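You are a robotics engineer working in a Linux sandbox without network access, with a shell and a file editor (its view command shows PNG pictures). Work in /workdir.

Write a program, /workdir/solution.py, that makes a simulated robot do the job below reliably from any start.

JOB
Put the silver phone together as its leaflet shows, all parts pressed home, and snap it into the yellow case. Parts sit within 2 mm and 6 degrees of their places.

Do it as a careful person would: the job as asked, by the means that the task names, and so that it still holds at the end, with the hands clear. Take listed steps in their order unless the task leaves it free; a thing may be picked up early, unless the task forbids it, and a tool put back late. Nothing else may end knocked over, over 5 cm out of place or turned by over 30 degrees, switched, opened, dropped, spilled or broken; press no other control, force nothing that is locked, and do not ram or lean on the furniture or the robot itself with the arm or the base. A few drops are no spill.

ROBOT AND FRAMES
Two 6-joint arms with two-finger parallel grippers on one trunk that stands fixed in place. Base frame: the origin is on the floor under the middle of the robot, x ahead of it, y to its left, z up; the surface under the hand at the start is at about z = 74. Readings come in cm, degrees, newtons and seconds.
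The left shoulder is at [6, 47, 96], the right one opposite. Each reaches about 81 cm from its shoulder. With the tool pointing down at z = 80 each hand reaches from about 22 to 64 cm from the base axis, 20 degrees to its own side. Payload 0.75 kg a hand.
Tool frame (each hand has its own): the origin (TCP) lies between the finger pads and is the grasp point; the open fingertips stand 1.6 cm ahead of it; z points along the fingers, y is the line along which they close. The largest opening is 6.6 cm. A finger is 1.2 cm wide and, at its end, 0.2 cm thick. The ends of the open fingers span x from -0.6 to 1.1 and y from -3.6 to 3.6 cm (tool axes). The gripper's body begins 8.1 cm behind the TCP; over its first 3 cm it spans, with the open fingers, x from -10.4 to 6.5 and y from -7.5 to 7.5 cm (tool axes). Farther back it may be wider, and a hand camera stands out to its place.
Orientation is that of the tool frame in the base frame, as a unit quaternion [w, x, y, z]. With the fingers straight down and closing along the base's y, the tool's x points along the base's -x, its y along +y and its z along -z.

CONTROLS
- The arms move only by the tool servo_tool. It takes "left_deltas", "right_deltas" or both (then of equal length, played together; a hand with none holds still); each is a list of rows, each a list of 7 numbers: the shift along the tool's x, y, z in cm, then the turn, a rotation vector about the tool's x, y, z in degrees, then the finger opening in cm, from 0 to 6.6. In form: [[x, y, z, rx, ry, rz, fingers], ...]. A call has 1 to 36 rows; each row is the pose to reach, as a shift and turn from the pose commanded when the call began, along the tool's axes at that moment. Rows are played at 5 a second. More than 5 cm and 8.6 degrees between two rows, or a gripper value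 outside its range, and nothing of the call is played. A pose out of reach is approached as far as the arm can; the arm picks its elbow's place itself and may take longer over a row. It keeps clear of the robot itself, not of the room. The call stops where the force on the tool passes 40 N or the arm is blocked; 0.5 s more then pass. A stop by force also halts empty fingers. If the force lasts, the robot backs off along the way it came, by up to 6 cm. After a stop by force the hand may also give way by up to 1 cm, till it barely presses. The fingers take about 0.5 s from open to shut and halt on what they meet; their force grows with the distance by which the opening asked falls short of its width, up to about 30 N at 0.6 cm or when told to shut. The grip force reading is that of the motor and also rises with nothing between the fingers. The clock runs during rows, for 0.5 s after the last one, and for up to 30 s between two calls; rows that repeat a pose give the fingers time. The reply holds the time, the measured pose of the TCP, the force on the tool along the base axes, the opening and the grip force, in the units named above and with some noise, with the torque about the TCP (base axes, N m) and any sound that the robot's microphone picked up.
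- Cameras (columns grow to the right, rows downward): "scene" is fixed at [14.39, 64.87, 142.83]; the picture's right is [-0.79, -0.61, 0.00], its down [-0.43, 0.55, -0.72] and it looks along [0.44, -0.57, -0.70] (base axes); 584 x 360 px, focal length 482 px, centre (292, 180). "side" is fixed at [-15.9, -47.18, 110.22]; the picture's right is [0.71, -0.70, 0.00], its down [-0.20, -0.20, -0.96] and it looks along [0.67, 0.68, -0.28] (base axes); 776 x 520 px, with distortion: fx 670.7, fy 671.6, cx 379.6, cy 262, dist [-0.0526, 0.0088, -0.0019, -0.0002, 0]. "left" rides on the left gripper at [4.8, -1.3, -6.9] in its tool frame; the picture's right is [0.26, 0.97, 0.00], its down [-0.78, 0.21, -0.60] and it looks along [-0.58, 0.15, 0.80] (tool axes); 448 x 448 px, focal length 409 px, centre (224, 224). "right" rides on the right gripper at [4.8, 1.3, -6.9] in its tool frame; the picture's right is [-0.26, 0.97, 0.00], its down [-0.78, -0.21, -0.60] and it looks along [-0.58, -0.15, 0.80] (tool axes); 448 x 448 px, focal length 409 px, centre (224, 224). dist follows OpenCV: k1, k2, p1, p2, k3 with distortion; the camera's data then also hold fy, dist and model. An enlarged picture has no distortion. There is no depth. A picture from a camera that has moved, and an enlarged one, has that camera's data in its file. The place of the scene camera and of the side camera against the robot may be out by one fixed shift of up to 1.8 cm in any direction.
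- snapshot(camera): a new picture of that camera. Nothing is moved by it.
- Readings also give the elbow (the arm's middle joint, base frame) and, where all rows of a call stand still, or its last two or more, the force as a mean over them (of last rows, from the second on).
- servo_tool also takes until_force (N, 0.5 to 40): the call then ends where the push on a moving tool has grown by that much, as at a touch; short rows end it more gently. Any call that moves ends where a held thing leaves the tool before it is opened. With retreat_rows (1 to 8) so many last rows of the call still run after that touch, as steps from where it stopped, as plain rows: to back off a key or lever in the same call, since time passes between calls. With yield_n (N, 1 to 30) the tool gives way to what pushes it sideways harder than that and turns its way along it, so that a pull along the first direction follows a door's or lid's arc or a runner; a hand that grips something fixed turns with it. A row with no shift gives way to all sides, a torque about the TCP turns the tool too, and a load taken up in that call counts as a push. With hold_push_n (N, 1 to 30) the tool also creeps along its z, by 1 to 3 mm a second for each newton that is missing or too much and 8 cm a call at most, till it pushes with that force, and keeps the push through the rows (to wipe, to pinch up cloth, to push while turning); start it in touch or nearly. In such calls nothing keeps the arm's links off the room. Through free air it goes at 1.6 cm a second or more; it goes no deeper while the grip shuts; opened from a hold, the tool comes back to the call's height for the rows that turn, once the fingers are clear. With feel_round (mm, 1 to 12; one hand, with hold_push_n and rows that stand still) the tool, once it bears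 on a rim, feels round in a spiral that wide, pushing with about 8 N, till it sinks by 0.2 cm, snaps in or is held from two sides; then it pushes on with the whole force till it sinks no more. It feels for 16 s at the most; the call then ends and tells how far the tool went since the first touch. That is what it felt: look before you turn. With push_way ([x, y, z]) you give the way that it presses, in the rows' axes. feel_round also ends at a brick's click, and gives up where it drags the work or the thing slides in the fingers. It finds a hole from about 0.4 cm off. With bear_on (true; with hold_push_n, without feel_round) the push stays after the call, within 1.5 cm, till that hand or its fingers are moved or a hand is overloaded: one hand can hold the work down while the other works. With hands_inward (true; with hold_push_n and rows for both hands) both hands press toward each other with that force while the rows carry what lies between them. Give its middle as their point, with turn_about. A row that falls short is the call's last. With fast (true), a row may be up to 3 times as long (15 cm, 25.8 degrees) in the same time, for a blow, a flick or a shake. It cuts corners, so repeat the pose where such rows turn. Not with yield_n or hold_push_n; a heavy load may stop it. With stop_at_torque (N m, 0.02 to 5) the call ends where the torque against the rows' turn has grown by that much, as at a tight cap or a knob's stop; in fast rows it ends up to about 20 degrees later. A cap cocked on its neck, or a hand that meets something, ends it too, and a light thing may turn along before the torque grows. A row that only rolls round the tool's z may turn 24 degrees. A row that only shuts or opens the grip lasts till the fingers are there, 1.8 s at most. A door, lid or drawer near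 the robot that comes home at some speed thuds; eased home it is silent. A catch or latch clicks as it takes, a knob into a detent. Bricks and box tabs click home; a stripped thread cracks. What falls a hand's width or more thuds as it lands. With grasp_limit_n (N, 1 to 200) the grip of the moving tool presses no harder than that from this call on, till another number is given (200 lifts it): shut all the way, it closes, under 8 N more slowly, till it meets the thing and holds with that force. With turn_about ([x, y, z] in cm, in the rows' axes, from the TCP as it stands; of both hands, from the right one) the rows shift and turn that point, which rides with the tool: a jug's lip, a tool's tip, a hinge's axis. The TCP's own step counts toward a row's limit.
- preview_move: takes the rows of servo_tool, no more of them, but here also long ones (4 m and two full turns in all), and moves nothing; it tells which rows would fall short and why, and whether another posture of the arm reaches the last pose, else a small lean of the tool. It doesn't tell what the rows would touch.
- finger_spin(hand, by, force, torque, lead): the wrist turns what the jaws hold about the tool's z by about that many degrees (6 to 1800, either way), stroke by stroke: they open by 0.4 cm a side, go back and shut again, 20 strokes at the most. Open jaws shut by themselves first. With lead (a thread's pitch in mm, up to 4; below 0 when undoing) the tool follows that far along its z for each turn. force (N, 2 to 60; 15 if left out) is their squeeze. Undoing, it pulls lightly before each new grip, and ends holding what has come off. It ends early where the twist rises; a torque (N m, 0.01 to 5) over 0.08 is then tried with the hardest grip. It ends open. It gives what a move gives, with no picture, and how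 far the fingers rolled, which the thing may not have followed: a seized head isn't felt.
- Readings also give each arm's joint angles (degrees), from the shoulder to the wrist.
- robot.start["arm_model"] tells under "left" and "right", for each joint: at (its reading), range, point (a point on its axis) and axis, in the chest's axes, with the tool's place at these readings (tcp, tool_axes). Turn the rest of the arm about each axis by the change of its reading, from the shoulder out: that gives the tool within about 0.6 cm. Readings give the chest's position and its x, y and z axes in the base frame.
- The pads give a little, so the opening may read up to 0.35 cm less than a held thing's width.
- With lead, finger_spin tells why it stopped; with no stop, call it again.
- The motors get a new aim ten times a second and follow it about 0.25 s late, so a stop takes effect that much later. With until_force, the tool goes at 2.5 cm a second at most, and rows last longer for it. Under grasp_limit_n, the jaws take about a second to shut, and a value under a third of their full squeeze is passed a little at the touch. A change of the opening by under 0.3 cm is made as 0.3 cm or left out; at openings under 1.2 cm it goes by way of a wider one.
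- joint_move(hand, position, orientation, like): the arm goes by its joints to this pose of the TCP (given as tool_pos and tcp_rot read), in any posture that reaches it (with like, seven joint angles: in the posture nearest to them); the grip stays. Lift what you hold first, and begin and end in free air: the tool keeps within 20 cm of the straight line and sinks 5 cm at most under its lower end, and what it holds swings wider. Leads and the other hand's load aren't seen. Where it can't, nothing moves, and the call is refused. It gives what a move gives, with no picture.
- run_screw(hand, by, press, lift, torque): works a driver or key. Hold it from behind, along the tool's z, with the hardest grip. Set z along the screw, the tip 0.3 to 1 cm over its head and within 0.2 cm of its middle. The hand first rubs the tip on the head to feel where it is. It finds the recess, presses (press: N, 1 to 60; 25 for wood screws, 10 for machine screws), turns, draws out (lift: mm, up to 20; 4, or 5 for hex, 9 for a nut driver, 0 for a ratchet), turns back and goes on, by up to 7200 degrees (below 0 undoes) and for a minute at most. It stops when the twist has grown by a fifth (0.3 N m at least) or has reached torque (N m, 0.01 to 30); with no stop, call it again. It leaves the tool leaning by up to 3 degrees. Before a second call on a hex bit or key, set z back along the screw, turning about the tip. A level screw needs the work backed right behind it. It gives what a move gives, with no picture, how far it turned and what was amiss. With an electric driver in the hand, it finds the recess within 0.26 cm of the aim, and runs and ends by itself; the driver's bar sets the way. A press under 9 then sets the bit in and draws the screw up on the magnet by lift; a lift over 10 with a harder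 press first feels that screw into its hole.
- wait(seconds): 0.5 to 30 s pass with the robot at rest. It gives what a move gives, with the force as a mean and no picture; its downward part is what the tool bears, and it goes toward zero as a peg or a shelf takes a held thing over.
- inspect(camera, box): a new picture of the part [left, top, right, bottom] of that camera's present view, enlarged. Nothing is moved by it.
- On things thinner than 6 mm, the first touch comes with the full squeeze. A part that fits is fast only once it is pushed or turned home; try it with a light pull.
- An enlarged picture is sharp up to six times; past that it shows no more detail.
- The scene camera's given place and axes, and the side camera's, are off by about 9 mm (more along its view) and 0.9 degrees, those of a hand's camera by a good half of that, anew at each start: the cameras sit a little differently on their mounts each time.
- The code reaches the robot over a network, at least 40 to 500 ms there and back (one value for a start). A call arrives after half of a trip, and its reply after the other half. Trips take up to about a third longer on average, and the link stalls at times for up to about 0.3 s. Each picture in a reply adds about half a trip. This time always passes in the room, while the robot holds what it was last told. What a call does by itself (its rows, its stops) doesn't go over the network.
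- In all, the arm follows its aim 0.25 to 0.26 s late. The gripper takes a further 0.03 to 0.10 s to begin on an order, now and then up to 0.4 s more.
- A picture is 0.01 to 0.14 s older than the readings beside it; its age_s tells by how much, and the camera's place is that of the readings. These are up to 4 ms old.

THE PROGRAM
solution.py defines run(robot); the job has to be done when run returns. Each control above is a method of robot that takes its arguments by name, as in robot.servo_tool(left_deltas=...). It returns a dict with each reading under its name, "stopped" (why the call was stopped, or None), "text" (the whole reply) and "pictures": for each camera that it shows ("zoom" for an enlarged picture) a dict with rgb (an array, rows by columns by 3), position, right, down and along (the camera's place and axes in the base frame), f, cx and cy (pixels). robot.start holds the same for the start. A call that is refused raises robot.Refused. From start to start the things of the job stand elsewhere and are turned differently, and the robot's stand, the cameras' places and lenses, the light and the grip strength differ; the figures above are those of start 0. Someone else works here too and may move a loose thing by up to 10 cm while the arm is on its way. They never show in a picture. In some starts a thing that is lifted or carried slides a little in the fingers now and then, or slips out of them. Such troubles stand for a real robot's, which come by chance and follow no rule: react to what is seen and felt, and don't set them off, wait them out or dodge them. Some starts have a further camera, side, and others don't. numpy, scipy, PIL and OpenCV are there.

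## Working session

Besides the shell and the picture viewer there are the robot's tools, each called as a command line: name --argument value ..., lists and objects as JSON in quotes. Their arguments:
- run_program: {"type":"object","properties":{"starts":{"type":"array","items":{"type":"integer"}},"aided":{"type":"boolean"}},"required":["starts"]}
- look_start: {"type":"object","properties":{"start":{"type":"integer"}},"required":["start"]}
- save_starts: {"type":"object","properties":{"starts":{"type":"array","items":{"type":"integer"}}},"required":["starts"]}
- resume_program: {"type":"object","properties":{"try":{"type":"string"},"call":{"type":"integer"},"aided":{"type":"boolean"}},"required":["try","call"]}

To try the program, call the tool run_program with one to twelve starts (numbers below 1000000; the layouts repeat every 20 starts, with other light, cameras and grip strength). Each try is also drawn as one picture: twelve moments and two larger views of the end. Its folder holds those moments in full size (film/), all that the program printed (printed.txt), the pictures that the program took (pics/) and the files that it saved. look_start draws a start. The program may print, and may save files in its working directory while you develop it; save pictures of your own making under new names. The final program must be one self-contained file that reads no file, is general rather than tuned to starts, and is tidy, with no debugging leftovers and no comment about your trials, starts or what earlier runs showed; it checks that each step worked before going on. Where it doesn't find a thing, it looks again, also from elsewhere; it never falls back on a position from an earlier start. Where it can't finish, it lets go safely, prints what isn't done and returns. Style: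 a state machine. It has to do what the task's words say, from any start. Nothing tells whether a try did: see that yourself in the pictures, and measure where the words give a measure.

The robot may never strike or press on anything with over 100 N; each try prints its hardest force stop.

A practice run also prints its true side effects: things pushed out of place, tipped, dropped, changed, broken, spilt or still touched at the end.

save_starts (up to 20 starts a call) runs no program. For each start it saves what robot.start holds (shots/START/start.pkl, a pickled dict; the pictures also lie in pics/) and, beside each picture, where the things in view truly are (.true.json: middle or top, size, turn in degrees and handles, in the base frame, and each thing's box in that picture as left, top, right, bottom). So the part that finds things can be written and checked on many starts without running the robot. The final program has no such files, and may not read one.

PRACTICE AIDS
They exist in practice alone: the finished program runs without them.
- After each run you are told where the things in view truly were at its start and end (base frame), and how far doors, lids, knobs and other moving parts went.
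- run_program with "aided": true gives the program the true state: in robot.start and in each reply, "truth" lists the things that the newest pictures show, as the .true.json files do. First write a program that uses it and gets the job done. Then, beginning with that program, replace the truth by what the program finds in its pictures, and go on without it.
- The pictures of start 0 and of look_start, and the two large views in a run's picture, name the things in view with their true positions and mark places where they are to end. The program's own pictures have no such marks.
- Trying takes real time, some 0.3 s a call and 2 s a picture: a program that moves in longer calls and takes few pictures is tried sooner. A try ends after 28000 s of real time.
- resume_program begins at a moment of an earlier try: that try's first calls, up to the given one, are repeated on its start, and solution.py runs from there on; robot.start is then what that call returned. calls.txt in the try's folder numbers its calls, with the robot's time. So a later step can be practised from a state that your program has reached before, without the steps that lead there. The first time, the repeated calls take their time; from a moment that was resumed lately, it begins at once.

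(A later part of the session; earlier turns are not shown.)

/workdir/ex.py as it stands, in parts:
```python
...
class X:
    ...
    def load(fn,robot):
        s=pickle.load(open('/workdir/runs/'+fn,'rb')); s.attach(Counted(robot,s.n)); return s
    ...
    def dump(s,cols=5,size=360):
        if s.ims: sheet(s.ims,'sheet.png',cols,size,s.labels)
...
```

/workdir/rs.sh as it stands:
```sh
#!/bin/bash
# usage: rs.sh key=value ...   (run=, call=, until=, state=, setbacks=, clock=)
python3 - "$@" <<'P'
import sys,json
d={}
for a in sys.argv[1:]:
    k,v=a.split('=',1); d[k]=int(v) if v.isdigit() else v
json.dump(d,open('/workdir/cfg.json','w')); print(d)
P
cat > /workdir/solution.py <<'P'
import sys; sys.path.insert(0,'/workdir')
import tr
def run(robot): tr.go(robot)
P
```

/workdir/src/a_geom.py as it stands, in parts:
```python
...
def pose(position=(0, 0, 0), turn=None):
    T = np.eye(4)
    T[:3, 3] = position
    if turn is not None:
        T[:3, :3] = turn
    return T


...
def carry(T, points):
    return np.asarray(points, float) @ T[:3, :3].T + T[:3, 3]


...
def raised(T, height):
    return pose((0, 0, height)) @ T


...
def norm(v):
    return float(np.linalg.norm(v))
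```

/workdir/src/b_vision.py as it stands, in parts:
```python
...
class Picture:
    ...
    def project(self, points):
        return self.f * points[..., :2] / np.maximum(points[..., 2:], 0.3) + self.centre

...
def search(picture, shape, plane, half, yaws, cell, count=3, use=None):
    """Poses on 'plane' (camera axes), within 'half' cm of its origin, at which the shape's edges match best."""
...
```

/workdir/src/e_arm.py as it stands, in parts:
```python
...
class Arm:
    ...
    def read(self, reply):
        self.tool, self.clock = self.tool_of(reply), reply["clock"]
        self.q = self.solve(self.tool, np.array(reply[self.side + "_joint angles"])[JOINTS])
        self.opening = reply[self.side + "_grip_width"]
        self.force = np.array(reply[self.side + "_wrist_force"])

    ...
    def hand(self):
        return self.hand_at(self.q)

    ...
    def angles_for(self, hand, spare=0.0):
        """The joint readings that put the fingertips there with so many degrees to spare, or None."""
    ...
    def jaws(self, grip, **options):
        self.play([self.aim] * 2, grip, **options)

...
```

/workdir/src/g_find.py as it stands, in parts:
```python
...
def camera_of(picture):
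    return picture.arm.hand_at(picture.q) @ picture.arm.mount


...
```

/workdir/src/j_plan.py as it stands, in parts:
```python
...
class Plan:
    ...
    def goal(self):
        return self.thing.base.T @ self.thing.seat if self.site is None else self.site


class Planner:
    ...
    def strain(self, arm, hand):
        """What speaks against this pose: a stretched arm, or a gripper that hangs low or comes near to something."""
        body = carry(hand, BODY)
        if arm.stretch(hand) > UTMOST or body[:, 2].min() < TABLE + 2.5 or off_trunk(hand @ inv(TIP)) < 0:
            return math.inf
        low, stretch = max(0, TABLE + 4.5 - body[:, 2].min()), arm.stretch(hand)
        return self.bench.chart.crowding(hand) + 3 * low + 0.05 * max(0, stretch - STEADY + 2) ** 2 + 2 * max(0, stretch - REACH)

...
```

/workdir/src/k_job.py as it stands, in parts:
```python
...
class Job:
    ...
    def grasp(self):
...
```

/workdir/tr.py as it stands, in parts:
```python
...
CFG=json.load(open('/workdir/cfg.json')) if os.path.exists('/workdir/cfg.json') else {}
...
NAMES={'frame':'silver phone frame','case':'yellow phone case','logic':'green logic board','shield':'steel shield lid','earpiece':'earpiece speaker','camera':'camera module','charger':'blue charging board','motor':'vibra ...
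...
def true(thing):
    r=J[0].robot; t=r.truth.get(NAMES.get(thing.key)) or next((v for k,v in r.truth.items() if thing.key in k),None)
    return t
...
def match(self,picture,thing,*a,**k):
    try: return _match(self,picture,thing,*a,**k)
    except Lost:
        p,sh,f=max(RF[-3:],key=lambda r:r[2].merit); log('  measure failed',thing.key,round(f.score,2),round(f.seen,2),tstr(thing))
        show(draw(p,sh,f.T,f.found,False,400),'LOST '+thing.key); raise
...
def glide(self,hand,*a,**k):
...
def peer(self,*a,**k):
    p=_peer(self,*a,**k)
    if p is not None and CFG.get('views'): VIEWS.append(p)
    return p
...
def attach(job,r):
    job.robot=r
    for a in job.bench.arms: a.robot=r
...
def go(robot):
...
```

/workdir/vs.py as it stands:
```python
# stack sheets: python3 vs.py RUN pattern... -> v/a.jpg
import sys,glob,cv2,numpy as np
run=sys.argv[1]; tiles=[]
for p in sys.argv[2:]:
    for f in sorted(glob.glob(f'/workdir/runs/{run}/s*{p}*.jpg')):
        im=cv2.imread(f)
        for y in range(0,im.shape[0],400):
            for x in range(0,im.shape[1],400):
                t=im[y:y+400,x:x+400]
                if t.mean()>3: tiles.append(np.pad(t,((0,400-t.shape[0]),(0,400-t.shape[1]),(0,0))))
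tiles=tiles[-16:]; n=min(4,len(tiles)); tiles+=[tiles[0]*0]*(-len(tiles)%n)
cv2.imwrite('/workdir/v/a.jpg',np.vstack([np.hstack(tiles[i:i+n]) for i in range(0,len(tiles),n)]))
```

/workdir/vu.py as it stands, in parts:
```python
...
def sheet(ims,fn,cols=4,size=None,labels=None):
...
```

```bash
cd /workdir && cat > t54.py <<'P'
# time of each seek in a run
import glob,re,sys
for f in sorted(glob.glob(f'runs/{sys.argv[1]}_*/log.txt')):
    L=open(f).read().split('\n')
    for i,l in enumerate(L):
        m=re.match(r'\[(\d+)\] t=(\d+) CHOOSE (\w+)',l)
        if m:
            for x in L[i+1:i+5]:
                if x.startswith('['): break
                s=re.match(r'  \[(\d+)\] see (\w+) (s\S+ v\S+) (\S+ yaw \S+ tilt \S+).*(true.*)',x)
                if s: print(f[5:-8],m[1],'+%d'%(int(s[1])-int(m[1])),s[2],s[3],s[4],s[5])
P
python3 t54.py 074
```

```text
074_start100 200 +3 earpiece s1.00 v1.00 (30.86,14.17,74.13) yaw -51.8 tilt 0.2 true [30.8, 14.0] z[74.0, 74.4] yaw -52.0 tilt 0
074_start100 286 +131 charger s1.00 v1.00 (48.25,-5.77,75.04) yaw -86.3 tilt 8.2 true [48.3, -6.1] z[74.9, 75.6] yaw 94.0 tilt 170
074_start100 471 +3 charger s1.00 v0.91 (37.73,7.74,74.05) yaw -90.9 tilt 0.4 true [37.7, 7.6] z[74.0, 74.4] yaw -91.0 tilt 0
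074_start100 652 +3 battery s1.00 v1.00 (43.64,-3.98,74.38) yaw -24.4 tilt 6.9 true [43.6, -4.0] z[74.0, 75.1] yaw -24.0 tilt 7
074_start100 716 +4 screen s0.95 v1.00 (37.54,-4.63,74.08) yaw -92.7 tilt 0.2 true [37.5, -4.7] z[74.0, 74.3] yaw -92.0 tilt 0
074_start101 87 +3 frame s0.99 v1.00 (35.41,9.62,74.16) yaw -95.9 tilt 0.1 true [35.0, 9.3] z[74.0, 74.6] yaw -96.0 tilt 0
074_start101 131 +3 logic s0.99 v1.00 (40.18,11.80,74.05) yaw -92.7 tilt 0.3 true [39.7, 11.5] z[74.0, 74.3] yaw -93.0 tilt 0
074_start101 136 +3 logic s0.97 v1.00 (30.85,15.21,74.05) yaw -95.2 tilt 0.8 true [30.5, 14.9] z[74.0, 74.3] yaw -96.0 tilt 0
074_start101 205 +3 frame s0.93 v1.00 (32.14,3.14,74.16) yaw -84.3 tilt 0.1 true [31.6, 2.9] z[74.0, 74.6] yaw -85.0 tilt 0
074_start102 110 +3 logic s1.00 v1.00 (32.65,13.87,74.46) yaw -73.5 tilt 0.5 true [33.2, 13.6] z[74.5, 74.8] yaw -74.0 tilt 0
074_start102 295 +3 charger s1.00 v0.91 (24.99,-12.48,74.09) yaw 54.4 tilt 1.3 true [25.6, -12.8] z[74.0, 74.4] yaw 54.0 tilt 0
074_start93 82 +4 frame s0.89 v1.00 (23.57,-9.95,73.93) yaw -75.1 tilt 0.7 true [23.6, -9.8] z[74.0, 74.6] yaw -75.0 tilt 0
074_start93 89 +4 frame s0.94 v0.85 (21.71,-16.74,73.98) yaw -74.7 tilt 0.6 true [21.8, -16.6] z[74.0, 74.6] yaw -75.0 tilt 0
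074_start93 134 +3 logic s0.84 v1.00 (30.94,-0.09,74.68) yaw -84.1 tilt 6.8 true [31.1, -0.1] z[74.3, 75.2] yaw -84.0 tilt 6
074_start94 194 +86 earpiece s0.66 v1.00 (37.14,2.68,73.99) yaw -1.3 tilt 3.0 true [36.2, 13.4] z[74.8, 76.2] yaw -176.0 tilt 96
074_start94 283 +77 earpiece s0.68 v1.00 (37.16,2.62,73.90) yaw -1.4 tilt 7.7 true [36.2, 13.4] z[74.8, 76.2] yaw -176.0 tilt 96
074_start94 363 +148 earpiece s0.98 v1.00 (37.71,1.42,75.50) yaw -2.7 tilt 6.4 true [36.2, 13.4] z[74.8, 76.2] yaw -176.0 tilt 96
074_start94 532 +64 earpiece s0.69 v1.00 (37.17,2.63,73.87) yaw -1.4 tilt 3.1 true [36.2, 13.4] z[74.8, 76.2] yaw -176.0 tilt 96
074_start95 269 +4 charger s1.00 v1.00 (33.75,-6.67,74.43) yaw -90.2 tilt 1.7 true [33.9, -6.3] z[74.5, 74.9] yaw -90.0 tilt 0
074_start95 551 +4 case s0.97 v0.99 (45.09,9.31,73.98) yaw 143.8 tilt 0.2 true [45.0, 9.8] z[74.0, 74.9] yaw 144.0 tilt 0
074_start95 574 +3 frame s0.95 v1.00 (37.37,5.84,74.56) yaw -145.2 tilt 4.7 true [37.3, 6.3] z[74.0, 75.8] yaw -144.0 tilt 5
074_start96 296 +3 motor s1.00 v1.00 (40.45,-15.36,74.44) yaw -81.9 tilt 0.9 true [39.6, -15.4] z[74.5, 74.9] yaw -82.0 tilt 0
074_start96 355 +3 speaker s1.00 v1.00 (41.66,-10.26,74.57) yaw 25.8 tilt 0.1 true [40.9, -10.3] z[74.5, 74.9] yaw -154.0 tilt 0
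074_start96 373 +3 speaker s0.99 v1.00 (39.31,-8.03,74.09) yaw -7.0 tilt 0.3 true [38.5, -8.1] z[74.0, 74.4] yaw 173.0 tilt 0
074_start97 105 +3 logic s0.98 v1.00 (37.05,4.73,74.33) yaw -90.3 tilt 12.6 true [37.6, 4.7] z[74.0, 74.9] yaw -90.0 tilt 13
074_start97 228 +3 earpiece s0.97 v1.00 (28.12,3.09,74.48) yaw 80.3 tilt 1.7 true [28.7, 3.1] z[74.3, 74.7] yaw 80.0 tilt 0
074_start98 143 +3 shield s0.94 v1.00 (31.43,3.39,74.13) yaw -74.8 tilt 0.3 true [31.1, 3.9] z[74.4, 74.5] yaw -74.0 tilt 0
074_start98 164 +3 shield s0.94 v1.00 (31.29,3.47,74.13) yaw -75.0 tilt 1.2 true [31.0, 3.9] z[74.4, 74.5] yaw -75.0 tilt 0
074_start98 186 +4 shield s0.96 v1.00 (31.10,3.53,74.14) yaw -75.5 tilt 1.3 true [30.8, 4.0] z[74.4, 74.5] yaw -75.0 tilt 0
074_start98 210 +3 shield s0.95 v1.00 (31.00,3.73,74.20) yaw -75.7 tilt 2.6 true [30.7, 4.2] z[74.3, 74.6] yaw -75.0 tilt 4
074_start98 232 +3 shield s0.94 v1.00 (31.15,3.05,74.31) yaw -76.4 tilt 2.1 true [30.9, 3.5] z[74.4, 74.5] yaw -76.0 tilt 0
074_start98 327 +3 camera s0.95 v1.00 (39.74,14.55,74.50) yaw 93.2 tilt 0.7 true [39.4, 15.0] z[74.5, 74.9] yaw 94.0 tilt 0
074_start99 86 +6 frame s0.81 v1.00 (29.36,-3.40,74.08) yaw -125.1 tilt 0.8 true [29.4, -3.5] z[74.0, 74.6] yaw -125.0 tilt 0
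074_start99 348 +4 motor s1.00 v1.00 (36.14,-27.22,74.60) yaw 9.9 tilt 0.7 true [36.1, -27.2] z[74.5, 74.9] yaw -170.0 tilt 0
074_start99 446 +3 battery s0.94 v1.00 (27.35,-27.25,74.12) yaw -116.7 tilt 3.0 true [27.3, -27.3] z[74.0, 74.4] yaw -117.0 tilt 0
```

```bash
cd /workdir && cat > x13.py <<'P'
# experiment: drop the small parts in odd attitudes and keep the first views
import tr
from tr import *
def toss(job,rng,thing,f):
    arm=job.arm; end=job.plan.goal@job.plan.grasp.hand; P=arm.hand[:3,3]+f*(end-arm.hand)[:3,3]*(1,1,0)+(0,0,.8)
    base=pose(P,arm.hand[:3,:3])
    for k in range(40):
        a=rng.uniform(0,2*np.pi); tip=rng.uniform(45,80)*(1-k/80)*np.array([.5*np.cos(a),np.sin(a),0])/np.hypot(.5*np.cos(a),np.sin(a))
        m=base@pose(turn=rot(tip))
        if arm.angles_for(m,3) is not None and job.planner.strain(arm,m)<2: break
    else: m=base
    arm.glide(base,None,3); arm.glide(m,None,3); arm.jaws(arm.opening+.9)
    thing.T,thing.lost,arm.load=arm.hand@arm.held,True,None
    arm.glide(raised(base,2),None,3)
def lower(self):
    thing=self.plan.thing
    if self.plan.site is not None or thing.key in CFG.get('keep','logic,shield').split(','): return _lower(self)
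    if thing.key in('screen','frame'): raise Stop
    rng=np.random.default_rng(int(abs(self.robot.start['left_tool_pos'][0])*1000)+len(thing.key)*7+ord(thing.key[0])+CFG.get('seed',0))
    toss(self,rng,thing,rng.choice([rng.uniform(0,.25),rng.uniform(.25,.8),rng.uniform(.8,1)]))
    b=self.bench; last=thing.T[:2,3]; V=[]
    for swing in (0,-50,50):
        p=b.peer(np.r_[last,TABLE+.6],26,swing)
        if p is not None: V.append(p)
    r=self.robot; attach(self,None); t=true_(r,thing)
    for p in V: p.blurs={}; p.rgb=p.rgb.astype(np.uint8)
    pickle.dump((self,thing,V,t,r.truth,r.n),open(f'toss_{thing.key}.pkl','wb')); attach(self,r)
    print(r.n,thing.key,last.round(1),t['centre'],t['foot_top_z'],t.get('tilt'))
    self.steps.pop(0); b.loose.remove(thing); self.lie=None
    return self.choose
def true_(r,thing): return r.truth.get(NAMES[thing.key])
_lower=Job.lower; Job.lower=lower
P
./rs.sh keep=logic,shield until=screen && cat > solution.py <<'P'
import sys; sys.path.insert(0,'/workdir')
import tr,x13
def run(robot): tr.go(robot)
P
python3 -c "import x13"
```

```text
{'keep': 'logic,shield', 'until': 'screen'}
```

run_program --starts '[103,105,108,109,112,117]' --aided true

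```text
start 103: the program ran to its end; ended at 545 s after 314 calls; force stops 0; side effects: none; picture: runs/075_start103/film.png
truly, at the start (base frame, cm): yellow phone case middle [51.4, -5.6, 74.4], turned -43.0 degrees; earpiece speaker middle [33.5, 21.8, 75.5], turned 16.0 degrees; square loudspeaker middle [40.1, -29.4, 75.5], turned -98.0 degrees; vibration motor middle [40.5, -34.9, 75.5], turned -6.0 degrees; silver phone frame middle [37.8, -6.8, 74.3], turned -90.0 degrees; green logic board middle [44.1, 14.0, 75.4], turned -74.0 degrees; steel shield lid middle [44.0, 19.6, 75.4], turned -60.0 degrees; camera module middle [42.2, 24.3, 75.5], turned -83.0 degrees; blue charging board middle [39.7, -23.9, 75.5], turned -78.0 degrees; slim red battery middle [40.9, 8.8, 74.6], turned 12.0 degrees; black touch screen middle [48.6, -28.8, 75.4], turned -89.0 degrees; square parts board middle [45.1, -29.0, 74.6], turned -86.0 degrees; square parts board middle [39.1, 17.7, 74.6], turned -74.0 degrees; blue silicone pad middle [42.0, -63.8, 75.4], turned -88.0 degrees; smartphone leaflet middle [73.3, -6.6, 87.3], turned -98.0 degrees; open red phone middle [50.2, -63.8, 75.6], turned -93.0 degrees
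truly, at the end (base frame, cm): yellow phone case middle [51.4, -5.6, 74.4], turned -43.0 degrees; earpiece speaker middle [24.6, 3.2, 74.2], turned 76.0 degrees; square loudspeaker middle [31.6, -8.2, 74.6], turned -84.0 degrees; vibration motor middle [32.1, -13.7, 74.2], turned -55.0 degrees; silver phone frame middle [29.4, -1.4, 74.3], turned -87.0 degrees; green logic board middle [29.3, 1.5, 74.3], turned -87.0 degrees; steel shield lid middle [29.2, 1.5, 74.5], turned -88.0 degrees; camera module middle [38.1, 7.2, 74.5], turned -46.0 degrees; blue charging board middle [39.6, -19.0, 74.2], turned -150.0 degrees; slim red battery middle [37.2, 4.1, 74.2], turned 3.0 degrees; black touch screen middle [48.6, -28.8, 75.4], turned -89.0 degrees; square parts board middle [39.1, 17.7, 74.6], turned -74.0 degrees; square parts board middle [45.1, -29.0, 74.6], turned -86.0 degrees; blue silicone pad middle [42.0, -63.8, 75.4], turned -88.0 degrees
Pressed home: logic board
Pressed home: shield lid
187 earpiece [28.7  4. ] [24.6, 3.2, 74.2] [74.0, 74.4] 180
209 camera [31.8  4.3] [32.2, 4.2, 74.8] [74.6, 75.1] 0
242 charger [ 37.6 -20.2] [39.6, -19.0, 74.2] [74.0, 74.4] 0
266 motor [ 30.9 -12.3] [32.1, -13.7, 74.2] [74.0, 74.4] 0
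289 speaker [32.8 -9.1] [31.6, -8.3, 74.6] [74.0, 75.3] 38
314 battery [35.5  3.5] [37.2, 4.1, 74.2] [74.0, 74.4] 0
stopped by cfg
calls 314 pics 108 clock 544

start 105: the program ran to its end; ended at 555 s after 333 calls; force stops 0; side effects: none; picture: runs/075_start105/film.png
truly, at the start (base frame, cm): yellow phone case middle [56.6, -5.9, 74.4], turned -89.0 degrees; earpiece speaker middle [46.4, 24.8, 75.5], turned -7.0 degrees; square loudspeaker middle [48.2, -24.3, 75.5], turned -120.0 degrees; vibration motor middle [46.5, -29.5, 75.5], turned -28.0 degrees; silver phone frame middle [43.5, -5.2, 74.3], turned -110.0 degrees; green logic board middle [53.1, 13.4, 75.4], turned -97.0 degrees; steel shield lid middle [55.2, 18.7, 75.4], turned -83.0 degrees; camera module middle [55.4, 23.7, 75.5], turned -106.0 degrees; blue charging board middle [50.0, -19.1, 75.5], turned -100.0 degrees; slim red battery middle [36.1, 11.1, 74.2], turned -158.0 degrees; black touch screen middle [56.3, -26.9, 75.4], turned -111.0 degrees; square parts board middle [53.0, -25.8, 74.6], turned -108.0 degrees; square parts board middle [49.9, 18.9, 74.6], turned -97.0 degrees; blue silicone pad middle [47.0, -63.8, 75.4], turned -88.0 degrees; green lead middle [40.9, 45.5, 74.2]; green plug middle [52.2, 42.1, 74.5], turned -90.0 degrees
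truly, at the end (base frame, cm): yellow phone case middle [56.6, -5.9, 74.4], turned -89.0 degrees; earpiece speaker middle [37.5, 8.0, 74.2], turned 9.0 degrees; square loudspeaker middle [50.6, -23.5, 74.7], turned 23.0 degrees; vibration motor middle [41.3, -20.5, 74.2], turned 55.0 degrees; silver phone frame middle [33.8, -1.6, 74.3], turned -89.0 degrees; green logic board middle [33.8, 1.3, 74.3], turned -90.0 degrees; steel shield lid middle [33.7, 1.3, 74.5], turned -90.0 degrees; camera module middle [35.9, 1.0, 74.8], turned 101.0 degrees; blue charging board middle [50.3, -14.3, 74.2], turned -6.0 degrees; slim red battery middle [33.9, -0.7, 75.0], turned -155.0 degrees; black touch screen middle [56.3, -26.9, 75.4], turned -111.0 degrees; square parts board middle [49.9, 18.9, 74.6], turned -97.0 degrees; green lead middle [40.9, 45.5, 74.2]; green plug middle [52.2, 42.1, 74.5], turned -90.0 degrees; green plug middle [52.2, 48.9, 74.5], turned -90.0 degrees; square parts board middle [53.0, -25.8, 74.6], turned -108.0 degrees
Pressed home: logic board
Pressed home: shield lid
201 earpiece [34.9  7.1] [37.5, 8.1, 74.4] [74.0, 74.9] 13
224 camera [35.8  4. ] [35.9, 0.9, 74.8] [74.4, 75.1] 173
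253 charger [ 48.5 -17.8] [50.3, -14.3, 74.2] [74.0, 74.4] 0
283 motor [ 43.3 -23.9] [41.3, -20.5, 74.2] [74.0, 74.4] 0
307 speaker [ 48.4 -24.3] [50.6, -23.5, 74.7] [74.5, 74.9] 0
333 battery [34.2 -0.7] [33.9, -0.7, 75.0] [74.2, 75.8] 10
stopped by cfg
calls 333 pics 107 clock 555

start 108: the program ran to its end; ended at 542 s after 323 calls; force stops 0; side effects: none; picture: runs/075_start108/film.png
truly, at the start (base frame, cm): yellow phone case middle [54.5, -4.5, 74.4], turned -92.0 degrees; earpiece speaker middle [43.3, 24.4, 75.5], turned -16.0 degrees; square loudspeaker middle [44.0, -30.0, 75.5], turned -94.0 degrees; vibration motor middle [44.7, -35.4, 75.5], turned -2.0 degrees; silver phone frame middle [44.3, -3.4, 74.3], turned -77.0 degrees; green logic board middle [48.0, 12.1, 75.4], turned -106.0 degrees; steel shield lid middle [50.9, 17.0, 75.4], turned -92.0 degrees; camera module middle [51.9, 21.9, 75.5], turned -115.0 degrees; blue charging board middle [43.2, -24.5, 75.5], turned -74.0 degrees; slim red battery middle [47.6, -19.9, 74.6], turned 66.0 degrees; black touch screen middle [52.4, -28.8, 75.4], turned -85.0 degrees; square parts board middle [48.9, -29.3, 74.6], turned -82.0 degrees; square parts board middle [45.8, 18.0, 74.6], turned -106.0 degrees; blue silicone pad middle [47.0, -63.8, 75.4], turned -88.0 degrees; open red phone middle [55.2, -63.8, 75.6], turned -93.0 degrees; smartphone leaflet middle [76.0, -2.9, 87.3], turned -71.0 degrees
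truly, at the end (base frame, cm): yellow phone case middle [54.5, -4.5, 74.4], turned -92.0 degrees; earpiece speaker middle [45.9, 20.5, 74.7], turned -71.0 degrees; square loudspeaker middle [36.2, -21.6, 74.2], turned -155.0 degrees; vibration motor middle [34.5, -8.4, 74.3], turned 5.0 degrees; silver phone frame middle [34.0, 0.0, 74.3], turned -98.0 degrees; green logic board middle [34.4, 2.9, 74.3], turned -98.0 degrees; steel shield lid middle [34.3, 2.9, 74.5], turned -101.0 degrees; camera module middle [34.6, 7.5, 74.2], turned -96.0 degrees; blue charging board middle [35.7, -8.1, 74.2], turned -24.0 degrees; slim red battery middle [44.4, -16.1, 74.2], turned 63.0 degrees; black touch screen middle [52.4, -28.8, 75.4], turned -85.0 degrees; square parts board middle [48.9, -29.3, 74.6], turned -82.0 degrees; green lead middle [40.9, 45.5, 74.2]; square parts board middle [45.6, 18.1, 74.6], turned -105.0 degrees; smartphone leaflet middle [76.0, -2.9, 87.3], turned -71.0 degrees; green plug middle [52.1, 42.1, 74.5], turned -90.0 degrees
Pressed home: logic board
Pressed home: shield lid
194 earpiece [42.2 21.8] [46.1, 20.5, 74.7] [74.5, 74.9] 0
219 camera [38.3  6.9] [34.6, 7.5, 74.2] [74.0, 74.4] 180
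249 charger [34.  -6.1] [35.7, -8.1, 74.2] [74.0, 74.4] 0
272 motor [33.5 -7.4] [34.5, -8.4, 74.3] [74.0, 74.6] 7
300 speaker [ 42.6 -24.1] [36.2, -21.6, 74.2] [74.0, 74.4] 0
323 battery [ 46.2 -17.6] [44.4, -16.1, 74.2] [74.0, 74.4] 0
stopped by cfg
calls 323 pics 111 clock 541

start 109: the program ran to its end; ended at 547 s after 305 calls; force stops 0; side effects: none; picture: runs/075_start109/film.png
truly, at the start (base frame, cm): yellow phone case middle [48.3, -5.9, 74.4], turned -89.0 degrees; earpiece speaker middle [39.8, 19.7, 75.5], turned -5.0 degrees; square loudspeaker middle [40.3, -29.3, 75.5], turned -77.0 degrees; vibration motor middle [42.6, -34.3, 75.5], turned 15.0 degrees; silver phone frame middle [29.4, -6.4, 74.3], turned -80.0 degrees; green logic board middle [46.8, 8.5, 75.4], turned -95.0 degrees; steel shield lid middle [48.7, 13.9, 75.4], turned -81.0 degrees; camera module middle [48.7, 18.9, 75.5], turned -104.0 degrees; blue charging board middle [38.0, -24.3, 75.5], turned -57.0 degrees; slim red battery middle [55.4, 30.1, 74.2], turned 77.0 degrees; black touch screen middle [48.0, -25.7, 75.4], turned -68.0 degrees; square parts board middle [44.8, -27.2, 74.6], turned -65.0 degrees; square parts board middle [43.5, 13.9, 74.6], turned -95.0 degrees; smartphone leaflet middle [68.5, -8.0, 87.3], turned -89.0 degrees
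truly, at the end (base frame, cm): yellow phone case middle [48.3, -5.9, 74.4], turned -89.0 degrees; earpiece speaker middle [30.3, 8.6, 74.2], turned -23.0 degrees; square loudspeaker middle [33.3, -7.4, 74.2], turned -74.0 degrees; vibration motor middle [32.2, -9.2, 74.2], turned -3.0 degrees; silver phone frame middle [30.2, 0.2, 74.3], turned -79.0 degrees; green logic board middle [29.7, 3.0, 74.3], turned -79.0 degrees; steel shield lid middle [29.6, 3.0, 74.5], turned -79.0 degrees; camera module middle [49.9, 17.8, 75.3], turned -164.0 degrees; blue charging board middle [36.9, -23.0, 74.7], turned -140.0 degrees; slim red battery middle [29.6, 1.2, 74.8], turned 87.0 degrees; black touch screen middle [48.0, -25.7, 75.4], turned -68.0 degrees; square parts board middle [43.5, 13.9, 74.6], turned -95.0 degrees; square parts board middle [44.8, -27.2, 74.6], turned -65.0 degrees; blue silicone pad middle [37.0, -63.8, 75.4], turned -88.0 degrees
Pressed home: logic board
Pressed home: shield lid
188 earpiece [29.9  7.6] [30.3, 8.6, 74.2] [74.0, 74.4] 0
211 camera [47.9 18.2] [49.9, 17.8, 75.3] [74.5, 76.0] 148
234 charger [ 36.4 -21.4] [36.9, -23.0, 74.7] [74.5, 74.9] 0
259 motor [30.9 -9. ] [32.3, -8.4, 74.6] [74.0, 75.2] 90
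281 speaker [33.1 -7.5] [33.3, -7.4, 74.2] [74.0, 74.4] 0
305 battery [29.8  1.8] [29.6, 1.2, 74.8] [74.5, 75.1] 2
stopped by cfg
calls 305 pics 106 clock 546

start 112: the program ran to its end; ended at 537 s after 291 calls; force stops 0; side effects: none; picture: runs/075_start112/film.png
truly, at the start (base frame, cm): yellow phone case middle [44.7, 6.7, 74.4], turned -85.0 degrees; earpiece speaker middle [31.2, 35.9, 75.5], turned -21.0 degrees; square loudspeaker middle [32.3, -12.4, 75.5], turned -120.0 degrees; vibration motor middle [30.6, -17.6, 75.5], turned -28.0 degrees; silver phone frame middle [32.8, 7.4, 74.3], turned -91.0 degrees; green logic board middle [34.9, 23.3, 75.4], turned -111.0 degrees; steel shield lid middle [38.2, 27.9, 75.4], turned -97.0 degrees; camera module middle [39.6, 32.7, 75.5], turned -120.0 degrees; blue charging board middle [34.0, -7.1, 75.5], turned -100.0 degrees; slim red battery middle [24.4, 14.8, 74.2], turned -143.0 degrees; black touch screen middle [40.4, -15.0, 75.4], turned -111.0 degrees; square parts board middle [37.1, -13.9, 74.6], turned -108.0 degrees; square parts board middle [33.1, 29.3, 74.6], turned -111.0 degrees; smartphone leaflet middle [67.4, 17.1, 87.3], turned -74.0 degrees; blue silicone pad middle [37.0, -48.8, 75.4], turned -88.0 degrees; open red phone middle [45.2, -48.8, 75.6], turned -93.0 degrees
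truly, at the end (base frame, cm): yellow phone case middle [44.7, 6.7, 74.4], turned -85.0 degrees; earpiece speaker middle [32.3, 11.5, 74.7], turned 159.0 degrees; square loudspeaker middle [35.0, -10.3, 74.7], turned 49.0 degrees; vibration motor middle [32.5, 3.7, 74.4], turned -3.0 degrees; silver phone frame middle [32.8, 7.5, 74.3], turned -92.0 degrees; green logic board middle [32.9, 10.4, 74.3], turned -92.0 degrees; steel shield lid middle [32.8, 10.4, 74.5], turned -91.0 degrees; camera module middle [41.7, 19.5, 74.2], turned -164.0 degrees; blue charging board middle [32.8, 0.0, 74.2], turned 172.0 degrees; slim red battery middle [23.3, 12.7, 74.2], turned -127.0 degrees; black touch screen middle [40.4, -15.0, 75.4], turned -111.0 degrees; square parts board middle [33.1, 29.3, 74.6], turned -111.0 degrees; blue silicone pad middle [37.0, -48.8, 75.4], turned -88.0 degrees; open red phone middle [45.2, -48.8, 75.6], turned -93.0 degrees; square parts board middle [37.1, -13.9, 74.6], turned -108.0 degrees; long parts board middle [49.3, -48.8, 74.6], turned -90.0 degrees
Pressed home: logic board
Pressed home: shield lid
164 earpiece [30.3 13. ] [32.3, 11.5, 74.7] [74.3, 75.2] 168
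189 camera [35.8 22.4] [41.7, 19.5, 74.2] [74.0, 74.4] 0
213 charger [31.8  1. ] [32.8, 0.0, 74.2] [74.0, 74.4] 180
240 motor [30.   2.2] [32.5, 3.7, 74.4] [74.1, 74.8] 16
262 speaker [ 32.4 -11.3] [35.0, -10.3, 74.7] [74.5, 74.9] 0
291 battery [23.  14.2] [23.3, 12.7, 74.2] [74.0, 74.4] 0
stopped by cfg
calls 291 pics 101 clock 536

start 117: the program ran to its end; ended at 661 s after 378 calls; force stops 0; side effects: none; picture: runs/075_start117/film.png
truly, at the start (base frame, cm): yellow phone case middle [44.3, -5.9, 74.4], turned -74.0 degrees; earpiece speaker middle [38.1, 19.7, 75.5], turned -9.0 degrees; square loudspeaker middle [30.6, -25.3, 75.5], turned -110.0 degrees; vibration motor middle [29.9, -30.8, 75.5], turned -18.0 degrees; silver phone frame middle [34.5, -7.9, 74.3], turned -88.0 degrees; green logic board middle [44.4, 8.1, 75.4], turned -99.0 degrees; steel shield lid middle [46.6, 13.3, 75.4], turned -85.0 degrees; camera module middle [47.0, 18.3, 75.5], turned -108.0 degrees; blue charging board middle [31.4, -19.9, 75.5], turned -90.0 degrees; slim red battery middle [34.9, 25.7, 74.5], turned -136.0 degrees; black touch screen middle [39.1, -26.5, 75.4], turned -101.0 degrees; square parts board middle [35.6, -26.0, 74.6], turned -98.0 degrees; square parts board middle [41.4, 13.6, 74.6], turned -99.0 degrees; blue silicone pad middle [42.0, -63.8, 75.4], turned -88.0 degrees; open red phone middle [50.2, -63.8, 75.6], turned -93.0 degrees; long parts board middle [54.3, -63.8, 74.6], turned -90.0 degrees
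truly, at the end (base frame, cm): yellow phone case middle [44.3, -5.9, 74.4], turned -74.0 degrees; earpiece speaker middle [35.8, 12.2, 75.5], turned 85.0 degrees; square loudspeaker middle [34.5, -20.9, 74.7], turned -114.0 degrees; vibration motor middle [36.7, -16.7, 74.2], turned -157.0 degrees; silver phone frame middle [29.3, -1.5, 74.3], turned 92.0 degrees; green logic board middle [29.4, -4.4, 74.3], turned 92.0 degrees; steel shield lid middle [29.5, -4.4, 74.5], turned 92.0 degrees; camera module middle [36.9, 0.1, 74.2], turned -94.0 degrees; blue charging board middle [27.7, 1.4, 74.3], turned -137.0 degrees; slim red battery middle [33.0, 21.3, 74.6], turned -148.0 degrees; black touch screen middle [39.0, -26.5, 75.4], turned -101.0 degrees; square parts board middle [41.4, 13.6, 74.6], turned -99.0 degrees; square parts board middle [35.6, -26.0, 74.6], turned -98.0 degrees; green lead middle [35.9, 45.5, 74.2]; green plug middle [47.1, 42.1, 74.5], turned -90.0 degrees; green plug middle [47.1, 48.9, 74.5], turned -90.0 degrees
[77] grasp logic: Setback: stopped in row 5 (right hand): the held thing left the tool; the commanded pose is now the measured one
Pressed home: logic board
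Pressed home: shield lid
206 earpiece [35.6 13. ] [35.8, 12.2, 75.5] [75.3, 75.7] 0
231 camera [36.1 -0.7] [36.9, 0.1, 74.2] [74.0, 74.4] 0
254 charger [ 33.4 -13.5] [35.8, -11.1, 74.3] [74.1, 74.5] 0
277 motor [ 30.9 -21.8] [36.7, -16.7, 74.2] [74.0, 74.4] 0
303 speaker [ 32.3 -20. ] [34.5, -20.9, 74.7] [74.5, 74.9] 180
Setback: the left arm can't reach that far
Setback: the left arm can't reach that far
Setback: the left arm can't reach that far
378 battery [33.4 20.8] [33.0, 21.3, 74.6] [74.0, 75.2] 6
stopped by cfg
calls 378 pics 119 clock 660
```

```bash
cd /workdir && cat > t55.py <<'P'
from dev import *
import dev,__main__
def tosses(sel=lambda t:True,pat='075_*'):
    for f in sorted(glob.glob(f'runs/{pat}/toss_*.pkl')):
        job,thing,V,t,truth,n=pickle.load(open(f,'rb'))
        if not sel(t): continue
        for p in V: p.rgb=p.rgb.astype(np.float32)
        fr=truth['silver phone frame']['centre']; off=job.bench.frame.T[:2,3]-fr[:2]
        if norm(off)>1.5: off=0*off
        yield f[14:17]+' '+thing.key,job,thing,V,t,np.r_[np.array(t['centre'][:2])+off,t['centre'][2]]
if __name__=='__main__':
    IM=[];LB=[]
    for name,job,thing,V,t,P in tosses(lambda t:t['tilt']>30):
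        for p in V[:2]:
            px=p.project(carry(inv(camera_of(p)),[P]))[0].astype(int).clip(70,378)
            IM.append(cv2.resize(p.rgb[px[1]-70:px[1]+70,px[0]-70:px[0]+70].astype(np.uint8),(280,280),interpolation=cv2.INTER_CUBIC)); LB.append(f"{name} {t['tilt']}")
    sheet(IM,'v/a.jpg',6,280,LB)
P
python3 t55.py; grep -B3 -A2 "can't reach" runs/075_start117/log.txt | cut -c1-180 | head -24
```

```text
(no output)
```

View /workdir/v/a.jpg

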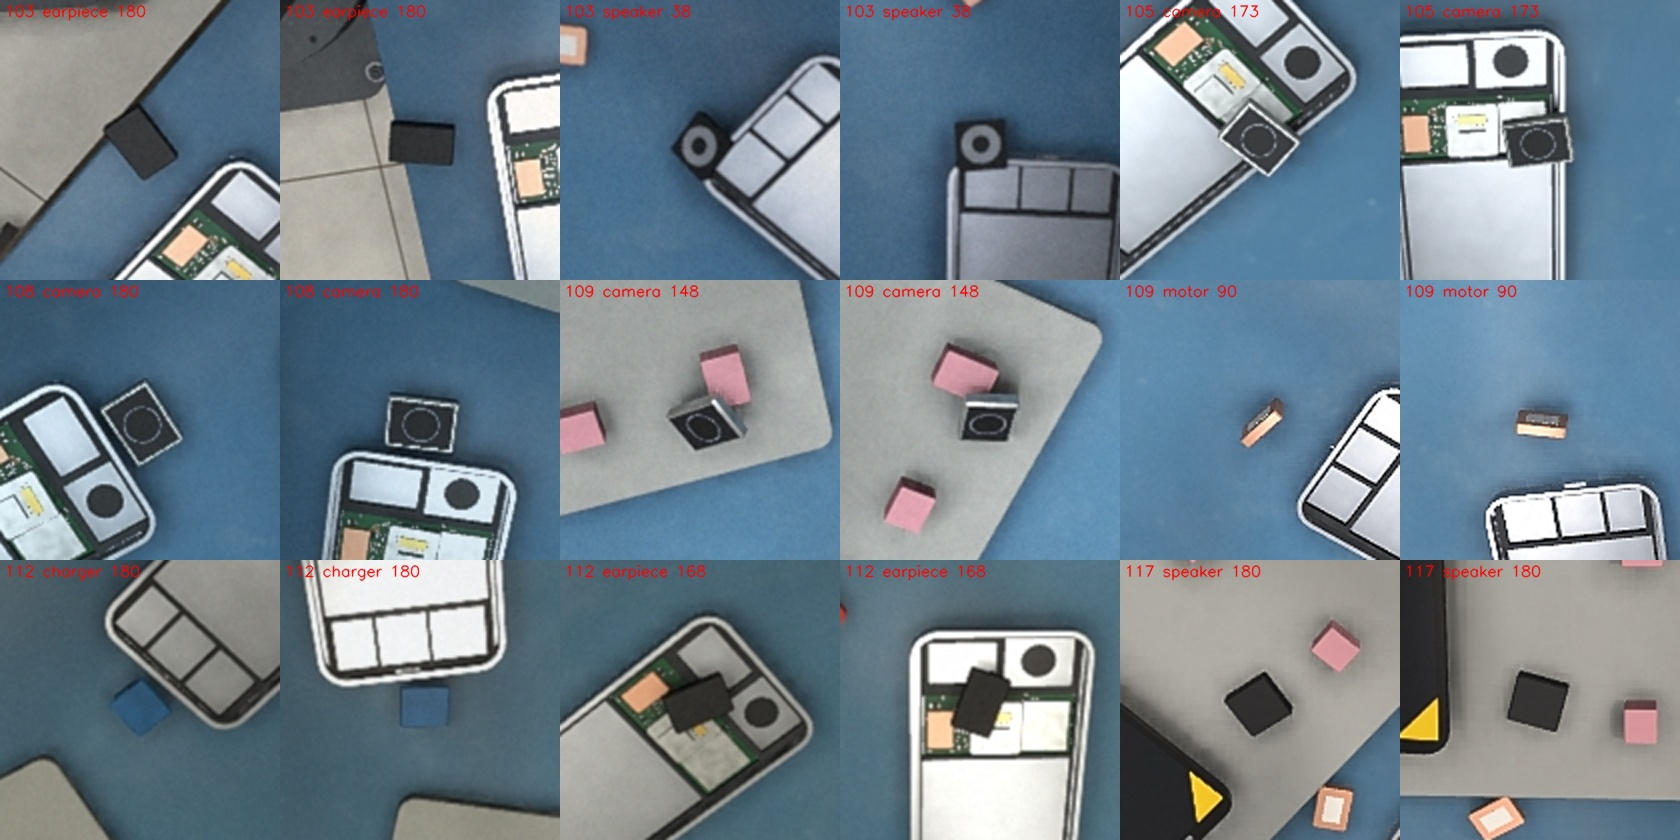

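```bash
cd /workdir && cat > t56.py <<'P'
import glob,re,numpy as np
for f in sorted(glob.glob('runs/0*/log.txt')):
    if int(f[5:8])<47: continue
    L=open(f).read().split('\n'); key=None; st=None
    for i,l in enumerate(L):
        m=re.match(r'  plan (\w+)',l)
        if m: key=m.group(1)
        m=re.search(r'\] t=\d+ (\w+)',l)
        if m: st=m[1]
        if 'TROUBLE' in l and 'left the tool' in l and st=='LOWER':
            nxt=next((x for x in L[i:i+8] if f'see {key}' in x),'')
            m=re.search(r'moved \[(.*?)\]',nxt)
            if m:
                v=np.array(m[1].split(),float); print(f[5:-8],key,'%.1f cm, turned %d'%(np.hypot(*v[:2]),v[5]),nxt.split('true')[1][:60],end=' | ' if 0 else '\n')
P
python3 t56.py; grep -m6 "see case\|see frame\|see battery" runs/074_start94/log.txt | cut -c1-70,110-200; sed -n '/\[191\]/,/\[192\]/p' runs/074_start94/log.txt | cut -c1-150; grep "see frame" runs/074_start94/log.txt | tail -1 | cut -c1-200;  grep -n "can't\|reach" runs/075_start117/log.txt | head -3; grep -n "battery" runs/075_start117/log.txt | tail -8 | cut -c1-170
```

```text
047_start4 earpiece 0.6 cm, turned 147  [33.8, 0.2] z[74.4, 75.1] yaw -130.0 tilt 7
047_start6 earpiece 0.4 cm, turned 16  [31.6, 6.0] z[74.1, 75.1] yaw -67.0 tilt 20
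048_start3 frame 5.2 cm, turned -9  [31.6, -6.9] z[74.0, 74.6] yaw -82.0 tilt 0
049_start1 speaker 4.3 cm, turned 107  [29.7, 1.6] z[74.1, 74.5] yaw -169.0 tilt 0
049_start1 screen 0.1 cm, turned 0  [30.9, 3.2] z[74.7, 75.0] yaw -96.0 tilt 0
049_start13 logic 2.7 cm, turned -7  [20.3, -1.9] z[74.3, 75.1] yaw -82.0 tilt 6
049_start6 battery 0.6 cm, turned 10  [50.3, 4.7] z[74.1, 76.0] yaw 113.0 tilt 12
053_start15 earpiece 2.8 cm, turned 2  [27.0, 9.7] z[74.0, 74.4] yaw -67.0 tilt 0
053_start19 motor 0.5 cm, turned 156  [28.8, -6.8] z[74.2, 75.1] yaw -109.0 tilt 16
053_start24 charger 0.1 cm, turned 2  [34.5, -7.3] z[74.2, 74.6] yaw -61.0 tilt 0
060_start40 earpiece 3.8 cm, turned 10  [32.3, 20.2] z[74.0, 74.4] yaw -34.0 tilt 0
065_start40 charger 1.0 cm, turned 7  [30.4, -2.2] z[74.1, 74.5] yaw -56.0 tilt 0
066_start61 earpiece 47.6 cm, turned -2  [30.9, 33.5] z[74.1, 74.5] yaw 80.0 tilt 180
071_start76 earpiece 4.4 cm, turned 39  [41.4, 22.4] z[74.0, 75.2] yaw -20.0 tilt 21
071_start76 earpiece 5.9 cm, turned 16  [36.5, 10.5] z[74.0, 74.4] yaw -67.0 tilt 0
071_start76 frame 3.7 cm, turned 19  [33.9, 5.4] z[74.0, 74.6] yaw -133.0 tilt 0
073_start84 charger 7.0 cm, turned 0  [34.9, -14.0] z[74.0, 74.4] yaw -85.0 tilt 0
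073_start84 screen 6.1 cm, turned 66  [45.0, -24.8] z[74.4, 75.7] yaw -98.0 tilt 10
073_start86 charger 3.7 cm, turned -4  [29.5, 3.6] z[74.0, 74.4] yaw -89.0 tilt 0
073_start86 battery 3.5 cm, turned -7  [43.3, 3.9] z[74.0, 74.4] yaw -127.0 tilt 0
073_start87 earpiece 4.1 cm, turned 18  [35.2, 17.5] z[74.0, 74.4] yaw -33.0 tilt 0
073_start91 battery 5.4 cm, turned -3  [40.6, 15.5] z[74.0, 75.3] yaw -2.0 tilt 7
074_start94 earpiece 6.1 cm, turned 64  [36.2, 13.4] z[74.8, 76.2] yaw -176.0 tilt 96
074_start96 speaker 1.6 cm, turned 14  [38.5, -8.1] z[74.0, 74.4] yaw 173.0 tilt 0
074_start98 shield 0.9 cm, turned 3  [31.1, 3.9] z[74.4, 74.5] yaw -74.0 tilt 0
  [55] see battery s0.97 v1.00 (35.03,11.90,74.25) yaw 83.3 tilt 3.4 m29] true [35.3, 12.4] z[74.0, 75.0] yaw 84.0 tilt 6
  [59] see case s1.00 v0.97 (58.49,-1.10,74.04) yaw 116.4 tilt 0.6 mov] true [57.2, 0.0] z[74.0, 74.9] yaw 117.0 tilt 0
  [63] see frame s0.97 v1.00 (39.84,0.46,74.06) yaw -92.0 tilt 0.1 mov] true [40.3, 0.9] z[74.0, 74.6] yaw -92.0 tilt 0
  [65] see frame s0.98 v0.60 (39.86,0.50,74.01) yaw -92.0 tilt 0.0 mov] true [40.3, 0.9] z[74.0, 74.6] yaw -92.0 tilt 0
  [67] see frame s0.97 v0.66 (39.88,0.50,74.01) yaw -92.0 tilt 0.0 mov] true [40.3, 0.9] z[74.0, 74.6] yaw -92.0 tilt 0
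  [88] see frame s0.97 v0.62 (34.47,-0.02,74.01) yaw -91.9 tilt 0.0 mo6] true [34.9, 0.4] z[74.0, 74.6] yaw -91.0 tilt 0
  [191] held s1.00 v0.94 moved [-0.1   0.    0.   -0.17  0.05 -0.24] opening 2.03 (40.68,25.20,77.51) yaw 2.6 tilt 0.2 true [40.8, 25.7] z[77.5, 77.9]
[191] t=278 LOWER earpiece
  [192] stopped: stopped in row 16 (left hand): the held thing left the tool; the commanded pose is now the measured one
  [599] see frame s0.97 v0.28 (34.45,0.09,73.98) yaw -91.4 tilt 0.4 moved [-0.   -0.03 -0.03 -0.37  0.15  0.04] true [34.9, 0.5] z[74.0, 74.6] yaw -91.0 tilt 0
173:[341] t=592 PUT_BACK battery
174:[346] t=601 CHOOSE battery
175:  [351] see battery s0.90 v1.00 (34.61,25.80,74.15) yaw -135.2 tilt 3.0 moved [-0.25  0.09 -0.15 -2.35  0.39  0.64] true [35.1, 25.8] z[74.0, 75.0] yaw -136.0 tilt 5
176:  plan battery left turn -90 at [0.   0.   0.09] lean 0 room 0.9 bite 0.32 cost 0.21 seat cpu 1.4
177:[351] t=610 GRASP battery
178:  [354] see battery s0.96 v1.00 (34.52,25.79,74.29) yaw -135.1 tilt 6.5 moved [ 0.07 -0.06  0.13  2.89 -2.13  0.04] true [35.1, 25.8] z[74.0, 75.0] yaw -136.0 tilt 5
179:  [356] see battery s1.00 v1.00 (34.57,25.76,74.31) yaw -135.5 tilt 4.8 moved [-0.01  0.06  0.02 -1.74  0.66 -0.37] true [35.1, 25.8] z[74.0, 75.0] yaw -136.0 tilt 5
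182:  [362] follow battery s1.00 v1.00 [-0.02 -0.01 -0.01  0.01  0.    0.  ]
```

```bash
cd /workdir && python3 vs.py 074_start94 0194_choose 0283_choose 0363_choose 0511_ 0532_choose; sed -n '/^\[363\]/,/^\[532\]/p' runs/074_start94/log.txt | cut -c1-170 | head -24
```

```text
[363] t=459 BACK_OFF earpiece
[363] t=459 CHOOSE earpiece
  [511] see earpiece s0.98 v1.00 (37.71,1.42,75.50) yaw -2.7 tilt 6.4 moved [  0.6   -0.98   1.54 -14.14   0.01  -1.22] true [36.2, 13.4] z[74.8, 76.2] yaw -176.0 tilt 96
  plan earpiece left turn 0 at [-0.  -0.   0.1] lean 0 room 1.4 bite 0.27 cost 0.74 seat cpu 107.3
[511] t=654 GRASP earpiece
  [515] see earpiece s0.95 v1.00 (35.91,3.07,74.90) yaw -1.7 tilt 3.0 moved [-1.89  1.63 -0.39  3.73 -0.4   0.92] true [36.2, 13.4] z[74.8, 76.2] yaw -176.0 tilt 96
[515] t=672 CHOOSE earpiece
  plan earpiece left turn 0 at [-0.  -0.   0.1] lean 0 room 1.4 bite 0.27 cost 0.57 seat cpu 0.0
[515] t=672 GRASP earpiece
  [517] see earpiece s0.96 v1.00 (35.87,3.14,74.91) yaw -1.5 tilt 0.6 moved [-0.04  0.06  0.02  1.48  0.17  0.01] true [36.2, 13.4] z[74.8, 76.2] yaw -176.0 tilt 96
  [519] see earpiece s0.97 v1.00 (35.86,3.11,74.78) yaw -1.4 tilt 1.2 moved [-0.02 -0.02 -0.13  0.14  1.74  0.13] true [36.2, 13.4] z[74.8, 76.2] yaw -176.0 tilt 96
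  [519] ease 0 calls [ 0.01 -0.06 -0.13 -0.24] -> [ 0.01 -0.06 -0.13 -0.24] -0.13059247528981643
  [521] ease 1 calls [ 0.1   0.05 -0.1  -0.02] -> [ 0.01 -0.06 -0.02 -0.02] -0.021115529727865123
  [522] follow earpiece s0.98 v1.00 [ 0.02 -0.01 -0.09  0.1   1.06  0.19]
  [527] ease 5 calls [ 0.03 -0.08 -0.11 -0.21] -> [ 0.03 -0.04 -0.02  0.01] 0.10536474827202369
  [528] follow earpiece s0.70 v1.00 [-0.06  0.01 -0.    0.24 -0.6  -0.06]
  [530] clasp left width 2.10 opening 0.0 force 25.6
  TROUBLE the fingers missed the earpiece
[530] t=745 BACK_OFF earpiece
[532] t=748 CHOOSE earpiece
```

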